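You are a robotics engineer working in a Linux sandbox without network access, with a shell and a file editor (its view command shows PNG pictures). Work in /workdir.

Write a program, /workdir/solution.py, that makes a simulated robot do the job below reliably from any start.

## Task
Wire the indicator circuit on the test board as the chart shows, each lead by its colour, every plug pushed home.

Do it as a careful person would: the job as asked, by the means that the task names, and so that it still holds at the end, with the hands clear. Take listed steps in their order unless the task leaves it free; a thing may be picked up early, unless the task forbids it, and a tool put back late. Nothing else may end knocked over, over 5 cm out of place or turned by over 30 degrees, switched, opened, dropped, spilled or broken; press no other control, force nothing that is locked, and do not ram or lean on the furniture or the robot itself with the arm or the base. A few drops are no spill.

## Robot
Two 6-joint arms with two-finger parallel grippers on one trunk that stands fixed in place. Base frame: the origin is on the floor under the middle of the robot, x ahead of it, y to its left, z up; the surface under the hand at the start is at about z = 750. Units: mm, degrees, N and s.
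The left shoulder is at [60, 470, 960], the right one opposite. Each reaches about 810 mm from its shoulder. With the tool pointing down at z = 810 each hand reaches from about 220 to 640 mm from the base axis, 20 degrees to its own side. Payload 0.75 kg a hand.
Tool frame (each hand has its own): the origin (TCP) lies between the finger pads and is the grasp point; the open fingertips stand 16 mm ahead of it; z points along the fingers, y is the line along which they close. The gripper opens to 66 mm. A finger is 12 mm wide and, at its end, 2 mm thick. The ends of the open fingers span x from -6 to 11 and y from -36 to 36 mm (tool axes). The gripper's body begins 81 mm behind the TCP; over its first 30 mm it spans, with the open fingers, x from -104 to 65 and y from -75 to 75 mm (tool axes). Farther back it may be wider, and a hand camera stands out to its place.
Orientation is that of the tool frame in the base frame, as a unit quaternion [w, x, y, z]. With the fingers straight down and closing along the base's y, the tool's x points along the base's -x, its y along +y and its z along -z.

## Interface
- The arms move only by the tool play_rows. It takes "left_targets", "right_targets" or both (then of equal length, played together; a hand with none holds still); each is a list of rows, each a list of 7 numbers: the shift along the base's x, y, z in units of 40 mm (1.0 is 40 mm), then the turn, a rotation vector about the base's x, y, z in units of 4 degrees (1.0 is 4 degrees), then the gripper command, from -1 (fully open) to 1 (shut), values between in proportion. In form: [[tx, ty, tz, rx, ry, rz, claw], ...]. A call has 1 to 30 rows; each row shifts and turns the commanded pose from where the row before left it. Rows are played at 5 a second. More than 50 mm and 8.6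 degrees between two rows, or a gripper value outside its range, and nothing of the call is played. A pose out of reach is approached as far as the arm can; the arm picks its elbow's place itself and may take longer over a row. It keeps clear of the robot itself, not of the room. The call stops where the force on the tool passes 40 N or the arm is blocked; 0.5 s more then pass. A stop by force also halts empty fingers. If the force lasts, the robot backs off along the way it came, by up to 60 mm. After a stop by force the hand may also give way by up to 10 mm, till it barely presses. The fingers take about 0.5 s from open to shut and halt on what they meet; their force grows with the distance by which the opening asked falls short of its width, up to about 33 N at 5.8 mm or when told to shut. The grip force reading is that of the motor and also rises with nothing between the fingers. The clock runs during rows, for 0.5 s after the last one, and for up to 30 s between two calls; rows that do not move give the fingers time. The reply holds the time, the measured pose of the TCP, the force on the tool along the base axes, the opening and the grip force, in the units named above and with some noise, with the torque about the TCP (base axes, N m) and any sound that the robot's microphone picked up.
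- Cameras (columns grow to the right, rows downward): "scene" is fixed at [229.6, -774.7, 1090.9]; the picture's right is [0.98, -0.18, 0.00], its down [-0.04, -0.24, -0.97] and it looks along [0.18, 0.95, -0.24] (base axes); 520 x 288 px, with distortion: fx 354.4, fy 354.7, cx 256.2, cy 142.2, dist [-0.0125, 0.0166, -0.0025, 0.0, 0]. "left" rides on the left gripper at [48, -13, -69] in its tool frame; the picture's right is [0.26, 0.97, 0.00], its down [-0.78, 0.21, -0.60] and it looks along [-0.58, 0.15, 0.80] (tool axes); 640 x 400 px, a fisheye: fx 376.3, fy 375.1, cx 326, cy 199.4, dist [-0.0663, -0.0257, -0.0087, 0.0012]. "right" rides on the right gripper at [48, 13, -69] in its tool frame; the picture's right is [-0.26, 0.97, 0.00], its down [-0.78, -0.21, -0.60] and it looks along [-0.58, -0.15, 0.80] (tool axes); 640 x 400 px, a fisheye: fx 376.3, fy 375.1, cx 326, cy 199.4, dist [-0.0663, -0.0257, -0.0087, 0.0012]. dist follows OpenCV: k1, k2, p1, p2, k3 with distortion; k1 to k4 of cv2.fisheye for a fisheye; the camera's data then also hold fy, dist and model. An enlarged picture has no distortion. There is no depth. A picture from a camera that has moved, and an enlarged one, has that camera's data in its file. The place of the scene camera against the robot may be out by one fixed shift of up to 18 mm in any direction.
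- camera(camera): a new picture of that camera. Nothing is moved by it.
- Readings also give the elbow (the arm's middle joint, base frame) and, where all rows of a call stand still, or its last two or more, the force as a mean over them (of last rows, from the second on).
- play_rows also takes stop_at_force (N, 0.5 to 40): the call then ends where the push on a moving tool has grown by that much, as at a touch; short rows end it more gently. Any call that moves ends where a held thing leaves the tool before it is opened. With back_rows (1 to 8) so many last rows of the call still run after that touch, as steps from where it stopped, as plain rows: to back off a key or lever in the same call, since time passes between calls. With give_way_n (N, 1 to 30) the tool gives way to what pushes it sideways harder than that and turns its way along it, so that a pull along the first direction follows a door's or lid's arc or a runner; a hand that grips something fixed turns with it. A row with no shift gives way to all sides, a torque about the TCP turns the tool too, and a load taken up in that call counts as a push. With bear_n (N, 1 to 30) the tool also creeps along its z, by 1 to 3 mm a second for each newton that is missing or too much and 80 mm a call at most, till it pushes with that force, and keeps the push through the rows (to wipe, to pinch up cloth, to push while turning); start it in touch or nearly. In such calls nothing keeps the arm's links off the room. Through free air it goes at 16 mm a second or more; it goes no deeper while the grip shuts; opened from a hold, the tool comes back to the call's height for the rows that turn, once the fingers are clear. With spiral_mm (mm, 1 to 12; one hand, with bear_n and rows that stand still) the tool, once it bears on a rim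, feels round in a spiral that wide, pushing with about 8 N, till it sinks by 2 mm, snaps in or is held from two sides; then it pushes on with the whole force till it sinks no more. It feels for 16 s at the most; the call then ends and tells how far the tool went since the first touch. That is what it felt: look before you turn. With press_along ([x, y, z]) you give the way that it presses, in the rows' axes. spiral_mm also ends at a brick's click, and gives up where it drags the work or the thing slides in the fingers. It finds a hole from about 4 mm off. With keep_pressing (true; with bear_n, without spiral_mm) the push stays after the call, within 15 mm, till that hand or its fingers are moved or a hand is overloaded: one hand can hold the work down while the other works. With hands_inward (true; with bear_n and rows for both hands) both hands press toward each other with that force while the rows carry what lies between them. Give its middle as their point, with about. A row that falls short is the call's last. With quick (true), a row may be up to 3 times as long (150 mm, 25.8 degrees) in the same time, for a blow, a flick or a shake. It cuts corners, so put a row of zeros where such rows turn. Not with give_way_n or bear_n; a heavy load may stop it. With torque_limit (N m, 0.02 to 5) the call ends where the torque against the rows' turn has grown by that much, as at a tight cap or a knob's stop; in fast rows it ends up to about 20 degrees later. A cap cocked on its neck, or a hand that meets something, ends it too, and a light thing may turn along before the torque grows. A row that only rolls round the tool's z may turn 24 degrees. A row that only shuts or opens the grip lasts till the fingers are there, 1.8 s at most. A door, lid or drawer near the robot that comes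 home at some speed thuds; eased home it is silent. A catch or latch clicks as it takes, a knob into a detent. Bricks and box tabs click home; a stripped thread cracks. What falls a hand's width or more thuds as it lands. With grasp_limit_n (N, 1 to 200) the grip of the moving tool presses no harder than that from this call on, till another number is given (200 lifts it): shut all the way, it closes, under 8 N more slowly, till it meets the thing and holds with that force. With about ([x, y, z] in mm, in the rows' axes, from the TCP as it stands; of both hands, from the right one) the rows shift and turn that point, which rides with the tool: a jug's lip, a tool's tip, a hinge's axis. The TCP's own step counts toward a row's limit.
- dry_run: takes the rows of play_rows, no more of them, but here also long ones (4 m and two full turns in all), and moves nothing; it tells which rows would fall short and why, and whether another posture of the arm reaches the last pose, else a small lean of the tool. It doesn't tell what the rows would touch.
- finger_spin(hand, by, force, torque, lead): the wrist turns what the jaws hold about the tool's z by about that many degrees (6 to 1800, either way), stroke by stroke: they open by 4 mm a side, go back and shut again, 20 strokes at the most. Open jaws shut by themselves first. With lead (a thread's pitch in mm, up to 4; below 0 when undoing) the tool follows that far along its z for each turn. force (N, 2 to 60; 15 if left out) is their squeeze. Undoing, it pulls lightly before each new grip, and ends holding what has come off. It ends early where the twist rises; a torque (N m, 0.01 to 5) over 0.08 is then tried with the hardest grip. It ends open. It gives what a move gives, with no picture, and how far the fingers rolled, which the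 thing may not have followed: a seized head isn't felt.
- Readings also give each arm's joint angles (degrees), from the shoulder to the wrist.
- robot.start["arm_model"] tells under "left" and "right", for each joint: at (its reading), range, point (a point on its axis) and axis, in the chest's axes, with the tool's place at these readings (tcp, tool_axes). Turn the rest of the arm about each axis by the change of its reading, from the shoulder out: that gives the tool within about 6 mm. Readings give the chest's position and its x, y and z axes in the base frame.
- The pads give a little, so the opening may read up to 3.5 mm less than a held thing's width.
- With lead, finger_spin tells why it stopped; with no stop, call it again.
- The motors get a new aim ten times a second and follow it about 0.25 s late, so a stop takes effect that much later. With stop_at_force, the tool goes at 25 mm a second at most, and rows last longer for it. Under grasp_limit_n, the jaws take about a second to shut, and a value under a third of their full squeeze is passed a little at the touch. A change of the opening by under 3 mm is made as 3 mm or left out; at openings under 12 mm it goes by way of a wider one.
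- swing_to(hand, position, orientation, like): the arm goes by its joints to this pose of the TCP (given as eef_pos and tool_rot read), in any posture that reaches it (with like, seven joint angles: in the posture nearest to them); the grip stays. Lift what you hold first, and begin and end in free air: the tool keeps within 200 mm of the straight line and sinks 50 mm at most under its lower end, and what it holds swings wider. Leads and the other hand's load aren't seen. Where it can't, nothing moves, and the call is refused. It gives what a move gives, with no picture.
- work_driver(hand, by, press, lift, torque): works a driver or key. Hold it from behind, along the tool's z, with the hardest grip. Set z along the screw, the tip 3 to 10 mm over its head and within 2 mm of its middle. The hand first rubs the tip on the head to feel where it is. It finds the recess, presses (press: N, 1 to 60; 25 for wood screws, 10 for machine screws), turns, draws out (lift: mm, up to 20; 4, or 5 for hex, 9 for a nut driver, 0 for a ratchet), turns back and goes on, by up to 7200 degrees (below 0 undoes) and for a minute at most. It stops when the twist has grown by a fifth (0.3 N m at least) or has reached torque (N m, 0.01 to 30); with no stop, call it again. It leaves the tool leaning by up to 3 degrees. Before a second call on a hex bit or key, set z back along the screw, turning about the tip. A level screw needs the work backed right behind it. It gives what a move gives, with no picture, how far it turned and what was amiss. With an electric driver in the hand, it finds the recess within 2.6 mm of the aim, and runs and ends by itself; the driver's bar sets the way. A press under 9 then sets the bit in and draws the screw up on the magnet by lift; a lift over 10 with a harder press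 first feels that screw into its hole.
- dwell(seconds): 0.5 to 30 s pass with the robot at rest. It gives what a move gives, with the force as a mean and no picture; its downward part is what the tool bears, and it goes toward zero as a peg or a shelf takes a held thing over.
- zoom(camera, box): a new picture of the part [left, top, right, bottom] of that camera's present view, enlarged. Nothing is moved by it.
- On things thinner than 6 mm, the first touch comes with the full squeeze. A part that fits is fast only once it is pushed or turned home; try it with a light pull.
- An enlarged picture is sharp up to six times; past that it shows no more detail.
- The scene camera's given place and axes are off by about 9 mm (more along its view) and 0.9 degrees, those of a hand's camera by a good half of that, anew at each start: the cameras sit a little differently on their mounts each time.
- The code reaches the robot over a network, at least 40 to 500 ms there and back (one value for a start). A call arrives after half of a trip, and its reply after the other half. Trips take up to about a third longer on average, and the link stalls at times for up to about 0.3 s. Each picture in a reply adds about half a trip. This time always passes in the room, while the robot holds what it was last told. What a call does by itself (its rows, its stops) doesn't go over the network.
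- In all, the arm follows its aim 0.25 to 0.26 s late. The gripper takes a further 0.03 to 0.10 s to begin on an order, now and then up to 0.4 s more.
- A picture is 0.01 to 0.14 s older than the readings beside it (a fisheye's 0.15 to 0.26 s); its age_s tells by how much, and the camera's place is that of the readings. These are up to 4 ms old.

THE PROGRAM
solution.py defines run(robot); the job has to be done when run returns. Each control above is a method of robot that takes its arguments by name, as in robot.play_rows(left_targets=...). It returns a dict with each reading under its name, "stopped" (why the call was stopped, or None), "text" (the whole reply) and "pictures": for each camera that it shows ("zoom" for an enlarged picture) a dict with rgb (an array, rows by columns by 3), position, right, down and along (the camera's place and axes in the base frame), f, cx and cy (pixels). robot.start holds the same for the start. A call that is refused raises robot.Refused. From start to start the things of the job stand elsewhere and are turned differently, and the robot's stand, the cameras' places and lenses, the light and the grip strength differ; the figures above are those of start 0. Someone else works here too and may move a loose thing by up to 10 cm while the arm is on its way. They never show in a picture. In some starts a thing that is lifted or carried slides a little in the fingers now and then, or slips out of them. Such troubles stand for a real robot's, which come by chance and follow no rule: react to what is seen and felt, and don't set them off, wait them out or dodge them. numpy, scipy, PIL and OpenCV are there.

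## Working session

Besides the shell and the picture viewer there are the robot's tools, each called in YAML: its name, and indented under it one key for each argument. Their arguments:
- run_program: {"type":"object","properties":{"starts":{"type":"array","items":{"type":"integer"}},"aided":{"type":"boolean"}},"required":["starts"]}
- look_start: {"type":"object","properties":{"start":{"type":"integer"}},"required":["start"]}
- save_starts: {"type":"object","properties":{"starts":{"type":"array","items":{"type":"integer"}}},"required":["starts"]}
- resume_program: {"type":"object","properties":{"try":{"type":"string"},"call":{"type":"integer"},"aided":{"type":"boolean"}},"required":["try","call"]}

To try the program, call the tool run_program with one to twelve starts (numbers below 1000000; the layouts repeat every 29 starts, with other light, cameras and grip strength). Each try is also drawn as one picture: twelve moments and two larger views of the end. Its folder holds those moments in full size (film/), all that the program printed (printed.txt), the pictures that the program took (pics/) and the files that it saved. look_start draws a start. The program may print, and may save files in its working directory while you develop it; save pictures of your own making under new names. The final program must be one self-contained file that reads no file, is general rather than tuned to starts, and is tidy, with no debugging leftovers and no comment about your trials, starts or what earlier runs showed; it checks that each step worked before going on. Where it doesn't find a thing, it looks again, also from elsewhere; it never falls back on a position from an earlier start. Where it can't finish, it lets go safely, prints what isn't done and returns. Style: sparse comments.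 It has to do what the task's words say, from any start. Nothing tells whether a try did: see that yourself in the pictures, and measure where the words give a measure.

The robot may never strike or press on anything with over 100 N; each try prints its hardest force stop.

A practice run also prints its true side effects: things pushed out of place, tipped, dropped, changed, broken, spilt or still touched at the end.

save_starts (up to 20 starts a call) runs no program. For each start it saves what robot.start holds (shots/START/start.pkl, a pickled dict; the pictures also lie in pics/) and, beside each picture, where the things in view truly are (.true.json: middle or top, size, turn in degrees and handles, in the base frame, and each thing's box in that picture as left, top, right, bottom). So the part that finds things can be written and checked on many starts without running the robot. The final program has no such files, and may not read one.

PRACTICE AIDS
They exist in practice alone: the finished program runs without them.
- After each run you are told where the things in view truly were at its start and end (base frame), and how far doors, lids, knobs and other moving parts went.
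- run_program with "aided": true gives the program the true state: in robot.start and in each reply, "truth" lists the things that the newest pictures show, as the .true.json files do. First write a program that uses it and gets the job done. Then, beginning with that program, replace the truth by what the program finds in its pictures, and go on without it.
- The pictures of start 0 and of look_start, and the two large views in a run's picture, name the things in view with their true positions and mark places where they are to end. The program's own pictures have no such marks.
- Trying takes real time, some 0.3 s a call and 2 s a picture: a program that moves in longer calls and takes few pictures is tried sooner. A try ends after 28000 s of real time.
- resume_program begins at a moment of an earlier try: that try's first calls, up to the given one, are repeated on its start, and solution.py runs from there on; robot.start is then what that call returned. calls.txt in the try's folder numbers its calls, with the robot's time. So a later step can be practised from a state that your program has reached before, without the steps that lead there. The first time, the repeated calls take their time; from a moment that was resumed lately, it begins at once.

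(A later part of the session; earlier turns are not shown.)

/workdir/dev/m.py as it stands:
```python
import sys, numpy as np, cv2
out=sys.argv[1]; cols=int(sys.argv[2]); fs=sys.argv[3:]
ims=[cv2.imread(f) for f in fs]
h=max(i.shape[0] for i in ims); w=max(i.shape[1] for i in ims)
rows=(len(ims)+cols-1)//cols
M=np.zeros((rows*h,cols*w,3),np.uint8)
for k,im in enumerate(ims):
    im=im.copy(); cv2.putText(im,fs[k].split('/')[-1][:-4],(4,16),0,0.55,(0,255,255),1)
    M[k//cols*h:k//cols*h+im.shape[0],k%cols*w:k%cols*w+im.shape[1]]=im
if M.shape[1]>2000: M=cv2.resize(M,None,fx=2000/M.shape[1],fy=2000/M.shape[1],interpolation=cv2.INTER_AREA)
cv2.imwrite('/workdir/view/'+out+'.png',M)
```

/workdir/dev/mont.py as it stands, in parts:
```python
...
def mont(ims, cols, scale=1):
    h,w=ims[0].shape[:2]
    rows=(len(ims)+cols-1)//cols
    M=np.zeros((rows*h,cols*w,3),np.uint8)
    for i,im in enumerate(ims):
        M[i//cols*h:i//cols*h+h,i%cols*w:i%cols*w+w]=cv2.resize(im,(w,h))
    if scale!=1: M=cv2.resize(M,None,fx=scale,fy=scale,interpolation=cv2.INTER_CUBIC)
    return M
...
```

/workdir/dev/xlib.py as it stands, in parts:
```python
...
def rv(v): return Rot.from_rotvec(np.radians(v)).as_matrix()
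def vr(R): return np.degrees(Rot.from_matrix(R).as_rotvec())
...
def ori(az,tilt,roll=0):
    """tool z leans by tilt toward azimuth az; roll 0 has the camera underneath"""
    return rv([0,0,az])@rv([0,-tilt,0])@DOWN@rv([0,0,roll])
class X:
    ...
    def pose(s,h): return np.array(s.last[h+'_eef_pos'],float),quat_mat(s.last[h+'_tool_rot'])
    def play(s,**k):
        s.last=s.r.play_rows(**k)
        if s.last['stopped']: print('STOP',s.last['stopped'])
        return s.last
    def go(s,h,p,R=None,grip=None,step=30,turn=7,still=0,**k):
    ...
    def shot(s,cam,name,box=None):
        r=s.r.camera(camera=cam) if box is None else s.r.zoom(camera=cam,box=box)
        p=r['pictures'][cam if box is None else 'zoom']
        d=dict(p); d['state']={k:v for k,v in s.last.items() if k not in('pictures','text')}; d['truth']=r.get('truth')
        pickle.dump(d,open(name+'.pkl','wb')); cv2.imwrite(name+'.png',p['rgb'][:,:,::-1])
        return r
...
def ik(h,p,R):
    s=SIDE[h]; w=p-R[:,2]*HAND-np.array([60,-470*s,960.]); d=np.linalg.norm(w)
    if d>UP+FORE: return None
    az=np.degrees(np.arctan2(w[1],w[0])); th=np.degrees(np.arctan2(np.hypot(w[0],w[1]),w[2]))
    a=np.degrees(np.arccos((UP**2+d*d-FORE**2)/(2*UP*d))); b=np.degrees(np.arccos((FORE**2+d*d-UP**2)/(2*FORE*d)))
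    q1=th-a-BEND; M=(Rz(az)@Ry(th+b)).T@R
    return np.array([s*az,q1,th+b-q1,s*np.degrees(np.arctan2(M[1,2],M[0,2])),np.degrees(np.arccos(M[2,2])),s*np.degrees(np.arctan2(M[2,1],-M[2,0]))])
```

View /workdir/view/a.png

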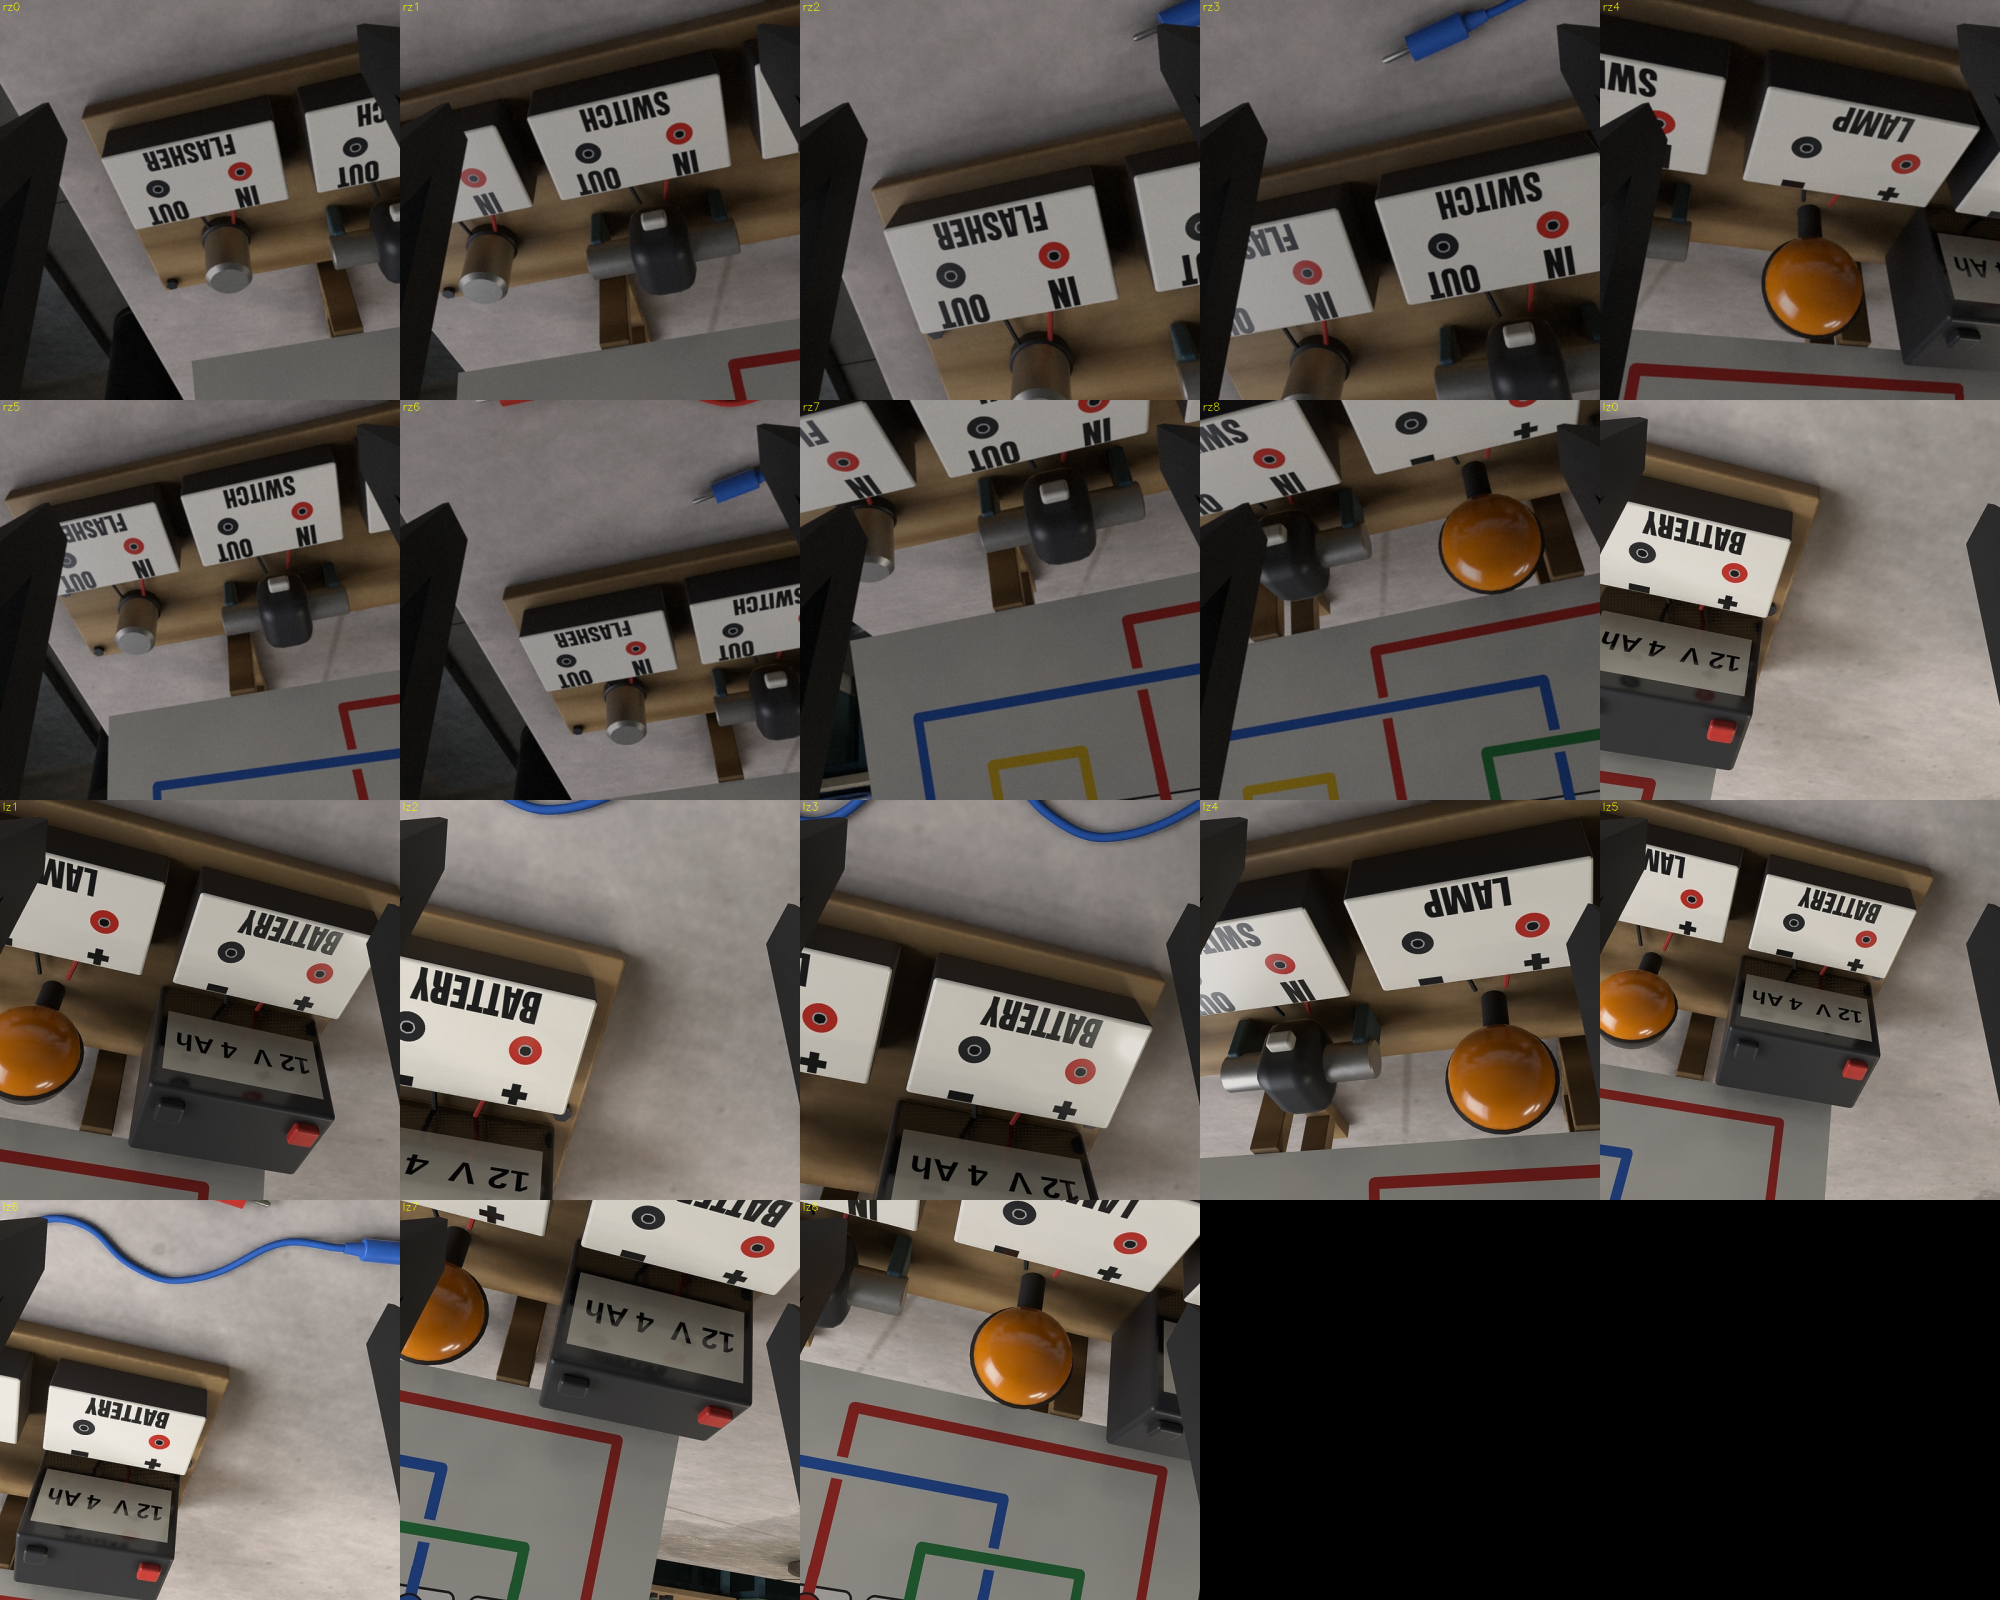

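```bash
cd /workdir; python3 - <<'E'
import sys,re; sys.path.insert(0,'dev')
from xlib import *
L=[l for l in open('runs/006_start0/printed.txt') if ' cmd ' in l]
def arr(l,k): return np.array([float(x) for x in re.search(k+r' \[([^\]]*)\]',l).group(1).replace(',',' ').split()])
Rs=[ori(0,0)]+[ori(0,0),ori(0,0),ori(0,-20),ori(0,-15),ori(30,10),ori(0,0),ori(0,0),ori(0,25),ori(0,25)]+[ori(0,50)]*58
for i,(l,R) in enumerate(zip(L,Rs)):
    h=l.split()[0]; p=arr(l,'cmd'); q=arr(l,' q')[[0,1,3,4,5,6]]
    if i<11 or i%3==0: print(i,p,q-ik(h,p,R))
E
```

```text
0 [ 250.  330. 1050.] [-0.18 -0.12 -1.08  0.5   0.8   0.12]
1 [ 400. -170.  930.] [-0.02 -0.81  0.26  0.   -0.05 -0.32]
2 [430. -80. 930.] [-0.01 -0.68  1.59 -0.1  -0.71 -0.41]
3 [ 440. -170.  900.] [ 0.11 -0.7   0.56  0.07 -0.49  0.37]
4 [ 440. -100.  900.] [-0.1  -1.09  2.51  0.18 -1.29 -0.35]
5 [440. -30. 900.] [-0.27  1.13  0.61  0.62 -0.29 -0.23]
6 [ 400. -100. 1000.] [ 0.28  1.12  0.11 -0.3  -0.23 -0.52]
7 [ 330. -150.  950.] [-0.14  0.48  0.16 -0.3  -0.05 -0.34]
8 [ 450. -100.  900.] [-0.14 -0.58  1.41  0.13 -0.4  -0.54]
9 [450.   0. 900.] [-0.07 -0.68  2.17 -0.2  -1.05  0.18]
10 [ 500. -100.  900.] [ 0.    0.93  0.69 -0.67 -0.62  0.2 ]
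12 [ 502. -100.  900.] [ 0.19  0.73  1.06 -0.81 -0.55  0.53]
15 [ 505. -100.  900.] [ 0.18  0.42  1.62 -0.83 -0.55  0.62]
18 [ 508. -100.  900.] [ 0.27  0.11  1.69 -0.86 -0.65  0.73]
21 [ 505. -100.  900.] [-0.12  0.32  1.02 -0.63 -0.75  0.22]
24 [ 502. -100.  900.] [-0.21  0.63  0.66 -0.61 -0.75  0.23]
27 [ 499. -100.  900.] [-0.29  0.83  0.51 -0.5  -0.66  0.03]
30 [498. -98. 900.] [-0.44  0.57  1.1  -0.75 -0.8   0.26]
33 [498. -95. 900.] [-0.26  0.18  1.62 -0.87 -0.72  0.55]
36 [498. -92. 900.] [-0.28 -0.22  1.65 -0.99 -0.74  0.74]
39 [498. -95. 900.] [-0.06  0.18  0.92 -0.67 -0.52  0.45]
42 [498. -98. 900.] [ 0.16  0.57  0.6  -0.55 -0.5   0.16]
45 [ 498. -101.  900.] [ 0.28  0.86  0.59 -0.52 -0.59  0.08]
48 [ 498. -102.  902.] [ 0.26  0.89  0.74 -0.79 -0.71  0.45]
51 [ 498. -102.  905.] [ 0.26  0.98  0.98 -0.8  -0.71  0.51]
54 [ 498. -102.  908.] [ 0.16  0.87  1.12 -0.81 -0.71  0.67]
57 [ 498. -102.  905.] [ 0.16  0.48  0.98 -0.5  -0.51  0.11]
60 [ 498. -102.  902.] [ 0.16  0.19  0.84 -0.49 -0.61  0.05]
63 [ 498. -102.  899.] [ 0.16 -0.1   0.81 -0.48 -0.52  0.09]
66 [ 498. -102.  898.] [ 0.06 -0.2   0.87 -0.54 -0.55  0.21]
```

```bash
cd /workdir; cat > dev/quad.py <<'E'
import sys; sys.path.insert(0,'/workdir/dev')
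from xlib import *
from scipy.optimize import least_squares
from scipy.ndimage import map_coordinates
def camR(p): 
    M=np.array([p['right'],p['down'],p['along']]).T; u,_,v=np.linalg.svd(M); return u@v
def refine(g,quad):
    lines=[]
    for i in range(4):
        a,b=quad[i],quad[(i+1)%4]; d=(b-a)/np.linalg.norm(b-a); n=np.array([d[1],-d[0]])
        P=[]
        for t in np.linspace(.08,.92,40):
            c=a+t*(b-a); s=np.arange(-7,7.01,.25); v=map_coordinates(g,[c[1]+s*n[1],c[0]+s*n[0]],order=1)
            gr=np.abs(np.gradient(v)); k=gr.argmax(); lo,hi=max(k-6,0),k+7
            P.append(c+n*(s[lo:hi]*gr[lo:hi]).sum()/gr[lo:hi].sum())
        vx,vy,x0,y0=cv2.fitLine(np.float32(P),cv2.DIST_HUBER,0,.01,.01).ravel(); lines.append(np.cross([x0,y0,1],[x0+vx,y0+vy,1]))
    Q=[np.cross(lines[i-1],lines[i]) for i in range(4)]
    return np.array([q[:2]/q[2] for q in Q])
if __name__=='__main__':
  out=[]
  for n in ['rz0','rz1','rz2','rz4','rz5','rz6','lz3','lz4','lz5','lz6']:
    p=pickle.load(open(f'runs/006_start0/{n}.pkl','rb')); g=p['rgb'].min(2).astype(float)
    m=(g>0.85*np.percentile(g,93)).astype(np.uint8)
    m=cv2.morphologyEx(m,cv2.MORPH_OPEN,np.ones((3,3)))
    for c in cv2.findContours(m,cv2.RETR_EXTERNAL,cv2.CHAIN_APPROX_NONE)[0]:
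        hull=cv2.convexHull(c)
        if cv2.contourArea(hull)<15000: continue
        q=cv2.approxPolyDP(hull,9,True).reshape(-1,2).astype(float)
        if len(q)!=4 or q.min()<3 or q.max()>636: continue
        q=refine(g,refine(g,q)); q=np.roll(q,-np.argmin(q.sum(1)),0)
        R=camR(p); K=np.array([[p['f'],0,p['cx']],[0,p['f'],p['cy']],[0,0,1]])
        def res(x):
            O=np.array([[-x[6]/2,-44,0],[-x[6]/2,44,0],[x[6]/2,44,0],[x[6]/2,-44,0]])
            C=O@rv(x[:3]).T+x[3:6]; return (C[:,:2]/C[:,2:]*p['f']+[p['cx'],p['cy']]-q).ravel()
        ray=R@np.linalg.inv(K)@[*q.mean(0),1]; P=p['position']+ray*(790-p['position'][2])/ray[2]
        r=least_squares(res,[*vr(R.T),*(R.T@(P-p['position'])),50]); x=r.x
        print(n,'depth',x[6].round(2),'res',np.abs(r.fun).max().round(2),'centre',R@x[3:6]+p['position'],'rot',vr(R@rv(x[:3])))
        H=cv2.getPerspectiveTransform(np.float32(q),np.float32([[40,40],[40+88*6,40],[40+88*6,40+300],[40,340]]))
        out.append(cv2.warpPerspective(p['rgb'][:,:,::-1],H,(608,380)))
  from mont import mont
  cv2.imwrite('view/a.png',mont(out,3))
E
python3 dev/quad.py
```

```text
rz0 depth 53.59 res 0.58 centre [ 510.9  -205.43  795.33] rot [-1.43  2.69 -0.92]
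rz1 depth 53.64 res 0.31 centre [513.85 -95.38 796.64] rot [-1.04  2.75 -0.35]
rz2 depth 53.34 res 0.59 centre [ 513.49 -201.58  796.56] rot [-0.77  2.44 -0.13]
rz4 depth 53.48 res 0.01 centre [518.73  12.55 792.  ] rot [-0.83  1.9  -0.34]
rz5 depth 165.86 res 35.7 centre [ 628.63 -213.12  811.72] rot [  5.81  25.84 -12.  ]
rz5 depth 53.83 res 0.11 centre [510.29 -97.84 800.28] rot [-0.9   3.44 -0.23]
rz6 depth 53.24 res 0.27 centre [ 505.7  -206.36  795.18] rot [-1.24  1.98 -0.58]
lz3 depth 53.74 res 0.05 centre [512.57 136.7  802.46] rot [-0.92  3.41 -1.32]
lz5 depth 53.63 res 0.41 centre [504.27 138.42 805.06] rot [ 0.19  3.67 -1.3 ]
lz5 depth 133.79 res 2.73 centre [600.71  30.64 627.5 ] rot [ -0.05 -86.91   0.8 ]
lz6 depth 53.05 res 0.53 centre [498.78 143.36 799.99] rot [ 0.38  2.72 -0.66]
```

```bash
cd /workdir; cat >> dev/xlib.py <<'E'
def settle(x,h,p,R,n=3):
    for i in range(n):
        pm,Rm=x.pose(h); pc,Rc=x.cmd[h]
        x.go(h,pc+(p-pm),R@Rm.T@Rc,still=1)
def plugs(r): return [(t['name'][0],t['centre'],t['yaw'],t['tilt']) for t in r['truth'] if 'plug' in t['name']] if isinstance(r['truth'],list) else [(t['name'][0],t['centre'],t['yaw'],t['tilt']) for t in r['truth']['things'] if 'plug' in t['name']]
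E
cat > dev/e4.py <<'E'
def run(robot):
    x=X(robot)
    x.go('left',[250,330,1050],ori(0,0))
    R=ori(-92,38,180)
    print(ik('right',np.array([354,-197,830.]),R))
    x.go('right',[354,-197,900],R,grip=0.1,still=2)
    x.go('right',[354,-197,800],R,grip=0.1,still=2)
    settle(x,'right',np.array([354,-197,800.]),R,2)
    r=x.shot('right','a0'); print(plugs(r)); x.shot('right','a1',[220,0,440,220]); x.shot('scene','a2',[170,110,370,288])
    x.go('right',x.cmd['right'][0]+[0,0,-50],step=5,stop_at_force=5)
    print(x.last['text'])
    r=x.shot('right','a3'); print(plugs(r)); x.shot('right','a4',[220,0,440,220]); x.shot('scene','a5',[200,180,320,270])
    for i in range(2):
        x.play(right_targets=[[0,0,0,0,0,0,0.1]]*3); print(x.last['right_eef_pos'],x.last['right_ft_force'])
E
cat dev/xlib.py dev/e4.py > solution.py
```

```text
(no output)
```

run_program:
  starts: [0]
  aided: true

```text
start 0: the program ran to its end; ended at 15 s after 14 calls; force stops 0; side effects: none; picture: runs/007_start0/film.png
truly, at the start (base frame, mm): red lead middle [376.0, -19.0, 753.0]; red plug middle [369.0, 161.0, 756.0], turned 7.0 degrees; red plug middle [354.0, -197.0, 756.0], turned -10.0 degrees; yellow lead middle [274.0, -49.0, 753.0]; yellow plug middle [256.0, 130.0, 756.0], turned 8.0 degrees; yellow plug middle [262.0, -228.0, 756.0], turned -7.0 degrees; blue lead middle [423.0, 84.0, 753.0]; blue plug middle [377.0, 258.0, 756.0], turned 17.0 degrees; blue plug middle [440.0, -95.0, 756.0], turned 2.0 degrees; green lead middle [337.0, 10.0, 753.0]; green plug middle [336.0, 190.0, 756.0], turned 4.0 degrees; green plug middle [308.0, -167.0, 756.0], turned -11.0 degrees
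truly, at the end (base frame, mm): red lead middle [376.0, -19.0, 753.0]; red plug middle [369.0, 161.0, 756.0], turned 7.0 degrees; red plug middle [354.0, -197.0, 756.0], turned -10.0 degrees; yellow lead middle [274.0, -49.0, 753.0]; yellow plug middle [256.0, 130.0, 756.0], turned 8.0 degrees; yellow plug middle [262.0, -228.0, 756.0], turned -7.0 degrees; blue lead middle [423.0, 84.0, 753.0]; blue plug middle [377.0, 258.0, 756.0], turned 17.0 degrees; blue plug middle [440.0, -95.0, 756.0], turned 2.0 degrees; green lead middle [337.0, 10.0, 753.0]; green plug middle [336.0, 190.0, 756.0], turned 4.0 degrees; green plug middle [308.0, -167.0, 756.0], turned -11.0 degrees
] w 30.1 q [52.4, 34.4, 0.0, 77.3, -19.9, 100.2, -32.8]
right t 7.9 cmd [ 354. -197.  800.] err [ 0.  -0.8  4.7] rot [ 0.64  1.04 -0.68] F [0.9, 1.5, 3.7] w 30.1 q [52.5, 43.8, 0.0, 81.2, -19.7, 87.7, -28.7]
right t 8.9 cmd [ 354.  -196.2  795.3] err [-0.2 -0.6  4.7] rot [ 0.69  1.12 -0.93] F [1.0, 0.8, 3.1] w 30.1 q [53.0, 44.4, 0.0, 81.3, -20.5, 87.2, -27.7]
right t 9.9 cmd [ 354.2 -196.4  795.3] err [ 0.1 -0.6  3.6] rot [ 0.82  1.02 -0.95] F [0.8, -0.8, 2.9] w 30.1 q [53.0, 44.5, 0.0, 81.4, -20.8, 86.9, -27.7]
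[('r', [369.0, 161.0, 756.0], 7.0, 90), ('r', [354.0, -197.0, 756.0], -10.0, 90), ('y', [256.0, 130.0, 756.0], 8.0, 90), ('y', [262.0, -228.0, 756.0], -7.0, 90), ('b', [377.0, 258.0, 756.0], 17.0, 90), ('b', [440.0, -95.0, 756.0], 2.0, 90), ('g', [336.0, 190.0, 756.0], 4.0, 90), ('g', [308.0, -167.0, 756.0], -11.0, 90)]
STOP stopped in row 8 (right hand): the force on the tool changed by as much as was asked; the commanded pose now lies on the row's line, as far along as the tool got
right t 12.5 cmd [ 354.2 -196.4  745.3] err [-1.8 -2.7 23.7] rot [ 0.02  1.32 -0.38] F [1.9, 3.5, 0.0] w 29.9 q [53.2, 48.1, 0.0, 81.5, -21.2, 84.1, -26.8]
t: 12.5
left_eef_pos: [249.2, 330.1, 1055.0]
left_tool_rot: [-0.001, -0.002, 1.0, -0.005]
left_ft_force: [0.7, -0.3, 1.7]
left_ft_torque: [0.1, 0.01, -0.01]
left_gripper_width: 65.9
left_gripper_force: 0.0
left_joint angles: [36.1, -23.6, 0.0, 114.3, 0.5, 89.0, 36.3]
left_elbow: [7.2, 508.9, 1259.0]
right_eef_pos: [352.4, -199.1, 769.0]
right_tool_rot: [-0.238, -0.659, 0.675, -0.23]
right_ft_force: [1.9, 3.5, 0.0]
right_ft_torque: [0.05, -0.05, 0.01]
right_gripper_width: 29.9
right_gripper_force: 0.0
right_joint angles: [53.2, 48.1, 0.0, 81.5, -21.2, 84.1, -26.8]
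right_elbow: [218.0, -259.1, 1115.8]
right joints allow a turn about the tool's z of: [200.0, -140.0]
chest position: [-0.1, -0.1, 960.0]
chest axes: [[1.0, 0.0, 0.0], [0.0, 1.0, 0.0], [0.0, 0.0, 1.0]]
stopped in row 8 (right hand): the force on the tool changed by as much as was asked; the commanded pose now lies on the row's line, as far along as the tool got
[('r', [369.0, 161.0, 756.0], 7.0, 90), ('r', [354.0, -197.0, 756.0], -10.0, 90), ('y', [256.0, 130.0, 756.0], 8.0, 90), ('y', [262.0, -228.0, 756.0], -7.0, 90), ('b', [377.0, 258.0, 756.0], 17.0, 90), ('b', [440.0, -95.0, 756.0], 2.0, 90), ('g', [336.0, 190.0, 756.0], 4.0, 90), ('g', [308.0, -167.0, 756.0], -11.0, 90)]
[352.4, -199.1, 769.0] [2.3, 2.5, -0.3]
[352.3, -199.1, 769.0] [2.1, 1.9, -0.4]
```

```bash
cd /workdir/runs/007_start0; head -20 printed.txt | cut -c1-200;  python3 ../../dev/m.py a 3 a[0-5].png
```

```text
left t 2.4 cmd [ 250.  330. 1050.] err [ 0.2 -1.4  6. ] rot [-0.57 -0.11  0.34] F [4.7, -4.0, 3.0] w 65.9 q [36.2, -23.4, 0.0, 114.0, 0.5, 89.0, 36.5]
[ 53.    41.02  81.19 -20.68  90.39 -29.03]
right t 6.2 cmd [ 354. -197.  900.] err [ 0.7 -0.2  4.3] rot [ 0.63  0.88 -1.14] F [0.7, 1.6, 3.7] w 30.1 q [52.4, 34.4, 0.0, 77.3, -19.9, 100.2, -32.8]
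right t 7.9 cmd [ 354. -197.  800.] err [ 0.  -0.8  4.7] rot [ 0.64  1.04 -0.68] F [0.9, 1.5, 3.7] w 30.1 q [52.5, 43.8, 0.0, 81.2, -19.7, 87.7, -28.7]
right t 8.9 cmd [ 354.  -196.2  795.3] err [-0.2 -0.6  4.7] rot [ 0.69  1.12 -0.93] F [1.0, 0.8, 3.1] w 30.1 q [53.0, 44.4, 0.0, 81.3, -20.5, 87.2, -27.7]
right t 9.9 cmd [ 354.2 -196.4  795.3] err [ 0.1 -0.6  3.6] rot [ 0.82  1.02 -0.95] F [0.8, -0.8, 2.9] w 30.1 q [53.0, 44.5, 0.0, 81.4, -20.8, 86.9, -27.7]
[('r', [369.0, 161.0, 756.0], 7.0, 90), ('r', [354.0, -197.0, 756.0], -10.0, 90), ('y', [256.0, 130.0, 756.0], 8.0, 90), ('y', [262.0, -228.0, 756.0], -7.0, 90), ('b', [377.0, 258.0, 756.0], 17.0, 90)
STOP stopped in row 8 (right hand): the force on the tool changed by as much as was asked; the commanded pose now lies on the row's line, as far along as the tool got
right t 12.5 cmd [ 354.2 -196.4  745.3] err [-1.8 -2.7 23.7] rot [ 0.02  1.32 -0.38] F [1.9, 3.5, 0.0] w 29.9 q [53.2, 48.1, 0.0, 81.5, -21.2, 84.1, -26.8]
t: 12.5
left_eef_pos: [249.2, 330.1, 1055.0]
left_tool_rot: [-0.001, -0.002, 1.0, -0.005]
left_ft_force: [0.7, -0.3, 1.7]
left_ft_torque: [0.1, 0.01, -0.01]
left_gripper_width: 65.9
left_gripper_force: 0.0
left_joint angles: [36.1, -23.6, 0.0, 114.3, 0.5, 89.0, 36.3]
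left_elbow: [7.2, 508.9, 1259.0]
right_eef_pos: [352.4, -199.1, 769.0]
right_tool_rot: [-0.238, -0.659, 0.675, -0.23]
```

View /workdir/view/a.png

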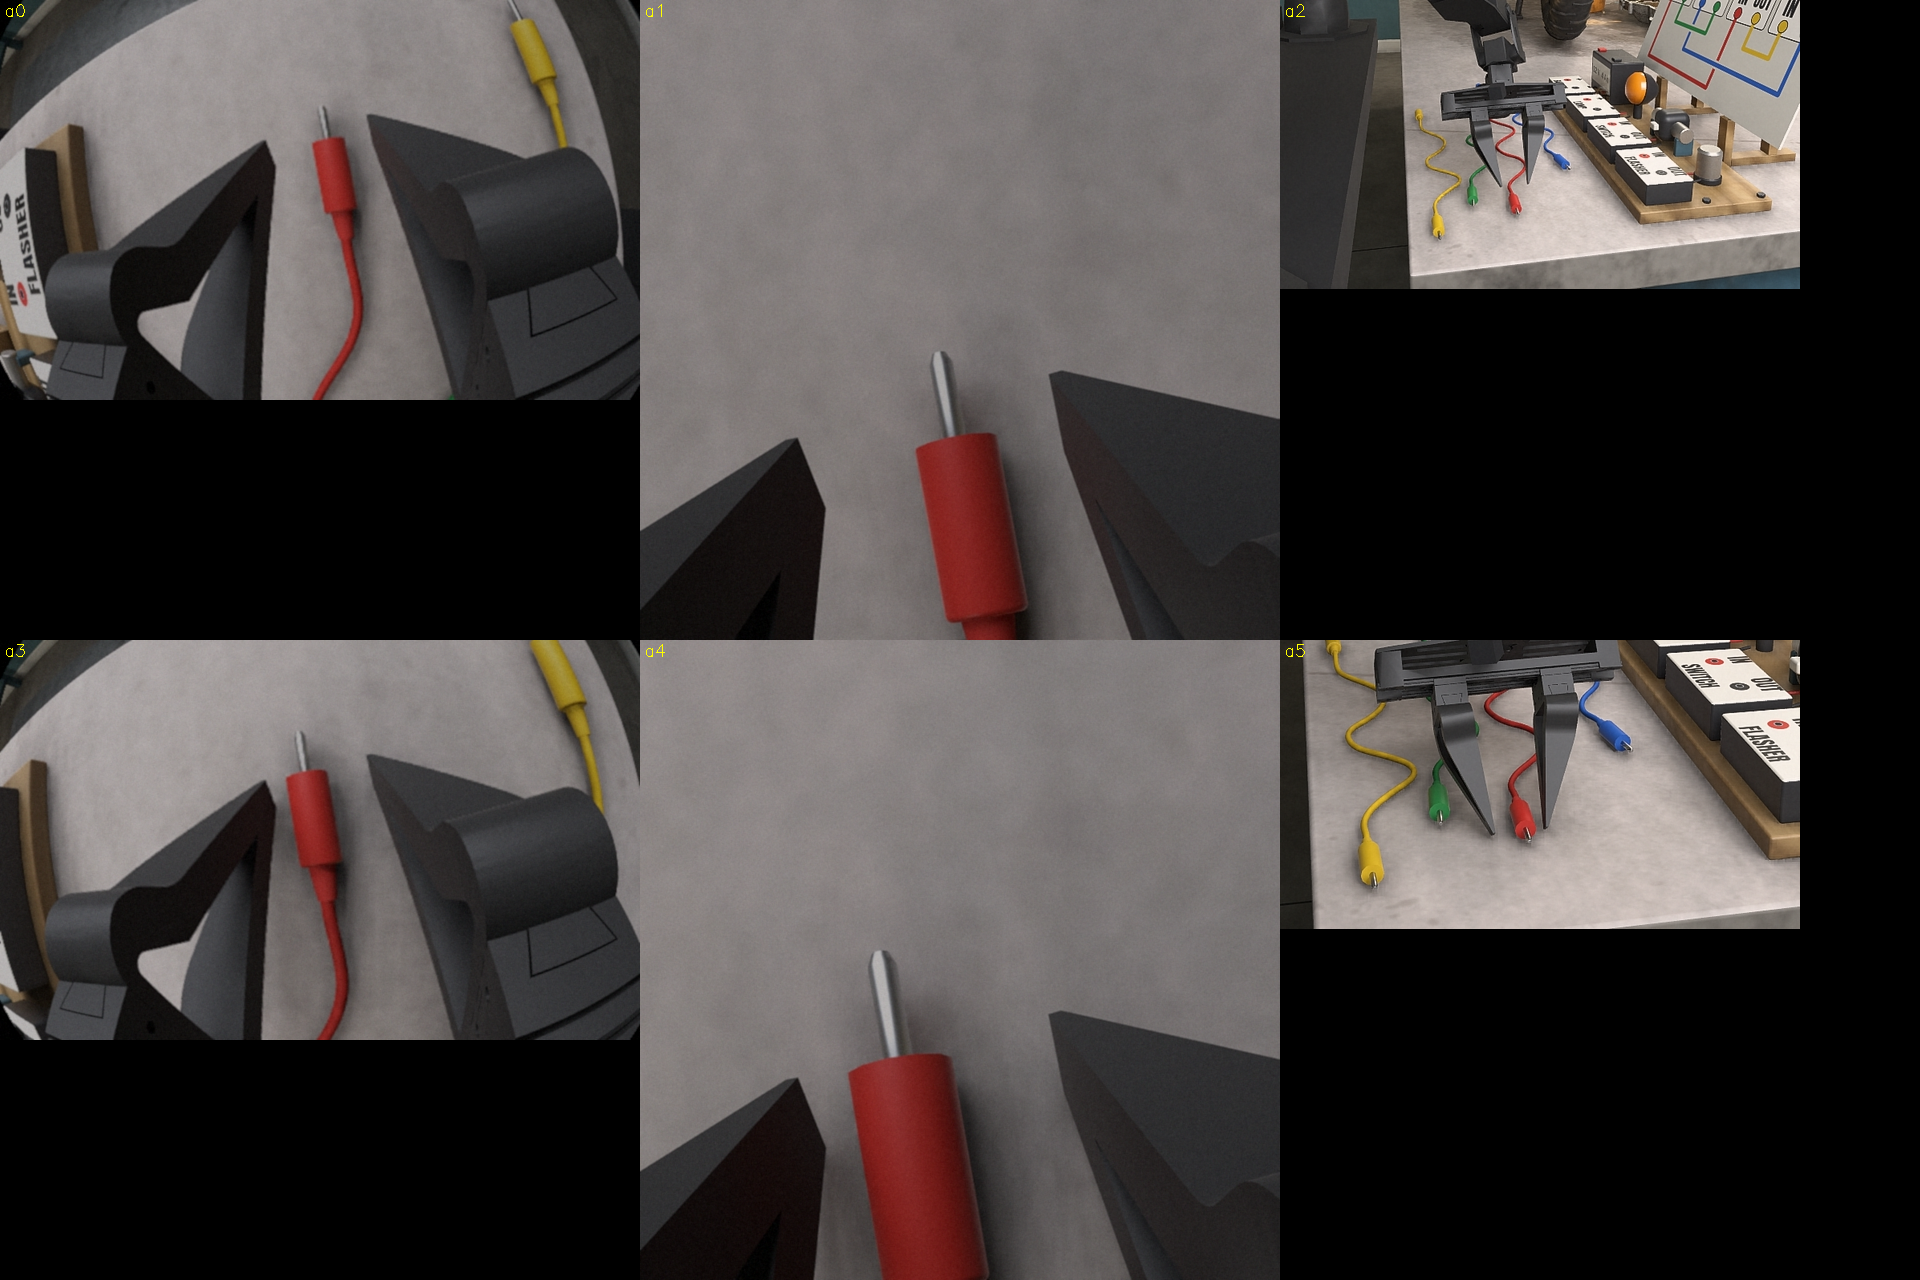

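```bash
cd /workdir; cat > dev/e5.py <<'E'
def run(robot):
    x=X(robot); h='right'; x.grip[h]=0.1; x.grip['left']=-1
    p,R=x.pose(h)
    x.go(h,p+[2,3,0],R,still=1)
    x.go(h,x.cmd[h][0],grip=1,still=4); print(x.last['right_gripper_force'])
    r=x.shot(h,'a0',[220,0,440,220]); print(plugs(r))
    x.go(h,x.cmd[h][0]+[0,0,100],still=1)
    r=x.shot(h,'a1',[220,0,440,220]); print(plugs(r)); x.shot('scene','a2',[170,110,370,288])
    x.go(h,[440,-120,890],ori(0,0,0)@rv([0,0,0]) if 0 else ori(10,52),still=1)
    r=x.shot(h,'a3'); print(plugs(r)); x.shot('scene','a4',[170,80,400,288])
    x.go(h,[500,-72,850],ori(10,52),still=1)
    r=x.shot(h,'a5'); print(plugs(r)); x.shot(h,'a6',[220,0,440,220]); x.shot('scene','a7',[250,130,380,240])
    x.go('left',[470,130,900],ori(-80,5),still=1)
    x.shot('left','a8')
E
cat dev/xlib.py dev/e5.py > solution.py; cat runs/007_start0/calls.txt | tail -3
```

```text
12 12.8 s zoom
13 14.1 s play_rows
14 15.2 s play_rows
```

resume_program:
  try: "runs/007_start0"
  call: 14
  aided: true

```text
start 0: the program ran to its end; ended at 29 s after 15 calls; force stops 0; side effects: tb red lead b is still touched; picture: runs/008_start0/film.png
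truly, at the start (base frame, mm): red lead middle [376.0, -19.0, 753.0]; red plug middle [369.0, 161.0, 756.0], turned 7.0 degrees; red plug middle [354.0, -197.0, 756.0], turned -10.0 degrees; yellow lead middle [274.0, -49.0, 753.0]; yellow plug middle [256.0, 130.0, 756.0], turned 8.0 degrees; yellow plug middle [262.0, -228.0, 756.0], turned -7.0 degrees; blue lead middle [423.0, 84.0, 753.0]; blue plug middle [377.0, 258.0, 756.0], turned 17.0 degrees; blue plug middle [440.0, -95.0, 756.0], turned 2.0 degrees; green lead middle [337.0, 10.0, 753.0]; green plug middle [336.0, 190.0, 756.0], turned 4.0 degrees; green plug middle [308.0, -167.0, 756.0], turned -11.0 degrees
truly, at the end (base frame, mm): red lead middle [490.0, 41.0, 835.0]; red plug middle [388.0, 138.0, 757.0], turned -20.0 degrees; red plug middle [497.0, -58.0, 840.0], turned 19.0 degrees; yellow lead middle [274.0, -49.0, 753.0]; yellow plug middle [256.0, 130.0, 756.0], turned 8.0 degrees; yellow plug middle [262.0, -228.0, 756.0], turned -7.0 degrees; blue lead middle [423.0, 84.0, 753.0]; blue plug middle [377.0, 258.0, 756.0], turned 17.0 degrees; blue plug middle [440.0, -95.0, 756.0], turned 2.0 degrees; green lead middle [337.0, 10.0, 753.0]; green plug middle [336.0, 190.0, 756.0], turned 5.0 degrees; green plug middle [308.0, -167.0, 756.0], turned -12.0 degrees
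right t 16.2 cmd [ 354.3 -195.9  769. ] err [-1.7 -1.8  1.3] rot [ 0.08  0.02 -0.18] F [-5.9, -7.9, 2.5] w 30.1 q [53.2, 48.1, 0.0, 81.1, -21.0, 84.4, -26.8]
right t 18.0 cmd [ 354.3 -195.9  769. ] err [-1.4 -1.3  1.7] rot [ 0.18 -0.08 -0.23] F [-5.9, -7.1, 1.2] w 11.0 q [53.2, 48.1, 0.0, 81.0, -21.0, 84.5, -26.8]
32.6
[('r', [369.0, 161.0, 756.0], 13.0, 90), ('r', [351.0, -197.0, 757.0], 161.0, 88), ('y', [256.0, 130.0, 756.0], 8.0, 90), ('y', [262.0, -228.0, 756.0], -7.0, 90), ('b', [377.0, 258.0, 756.0], 17.0, 90), ('b', [440.0, -95.0, 756.0], 2.0, 90), ('g', [336.0, 190.0, 756.0], 4.0, 90), ('g', [308.0, -167.0, 756.0], -11.0, 90)]
right t 19.7 cmd [ 354.3 -195.9  869. ] err [-1.9 -2.  -9.1] rot [-0.91  0.83 -0.37] F [-0.9, 0.0, -6.1] w 11.0 q [53.2, 38.9, 0.0, 79.4, -20.9, 95.8, -31.1]
[('r', [371.0, 153.0, 756.0], 173.0, 90), ('r', [350.0, -197.0, 847.0], 171.0, 89), ('y', [256.0, 130.0, 756.0], 8.0, 90), ('y', [262.0, -228.0, 756.0], -7.0, 90), ('b', [377.0, 258.0, 756.0], 17.0, 90), ('b', [440.0, -95.0, 756.0], 2.0, 90), ('g', [337.0, 190.0, 756.0], 7.0, 90), ('g', [308.0, -167.0, 756.0], -12.0, 90)]
right t 24.1 cmd [ 440. -120.  890.] err [1.2 1.8 2.1] rot [-0.01 -0.   -0.82] F [0.8, 0.1, 3.2] w 11.0 q [55.3, 22.9, 0.0, 108.4, -79.7, 35.3, 110.1]
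[('r', [379.0, 135.0, 760.0], -5.0, 70), ('r', [441.0, -106.0, 886.0], 19.0, 2), ('y', [256.0, 130.0, 756.0], 8.0, 90), ('y', [262.0, -228.0, 756.0], -7.0, 90), ('b', [377.0, 258.0, 756.0], 17.0, 90), ('b', [440.0, -95.0, 756.0], 2.0, 90), ('g', [336.0, 190.0, 756.0], 5.0, 90), ('g', [308.0, -167.0, 756.0], -12.0, 90)]
right t 25.7 cmd [500. -72. 850.] err [-4.   1.1 -3.9] rot [-0.73  0.04 -0.65] F [-6.6, -7.0, 2.5] w 11.0 q [53.2, 38.7, 0.0, 89.8, -76.2, 34.5, 103.8]
[('r', [388.0, 138.0, 757.0], -28.0, 85), ('r', [496.0, -58.0, 840.0], 19.0, 2), ('y', [256.0, 130.0, 756.0], 8.0, 90), ('y', [262.0, -228.0, 756.0], -7.0, 90), ('b', [377.0, 258.0, 756.0], 17.0, 90), ('b', [440.0, -95.0, 756.0], 2.0, 90), ('g', [336.0, 190.0, 756.0], 5.0, 90), ('g', [308.0, -167.0, 756.0], -12.0, 90)]
left t 29.2 cmd [470. 130. 900.] err [-1.7  5.3 -6.3] rot [0.3  1.62 0.41] F [-10.5, 8.9, -0.3] w 65.9 q [37.8, 37.0, 0.0, 66.6, 4.2, 74.1, -42.7]
```

```bash
cd /workdir/runs/008*; pwd;  python3 ../../dev/m.py a 3 a[0-8].png
```

```text
/workdir/runs/008_start0
```

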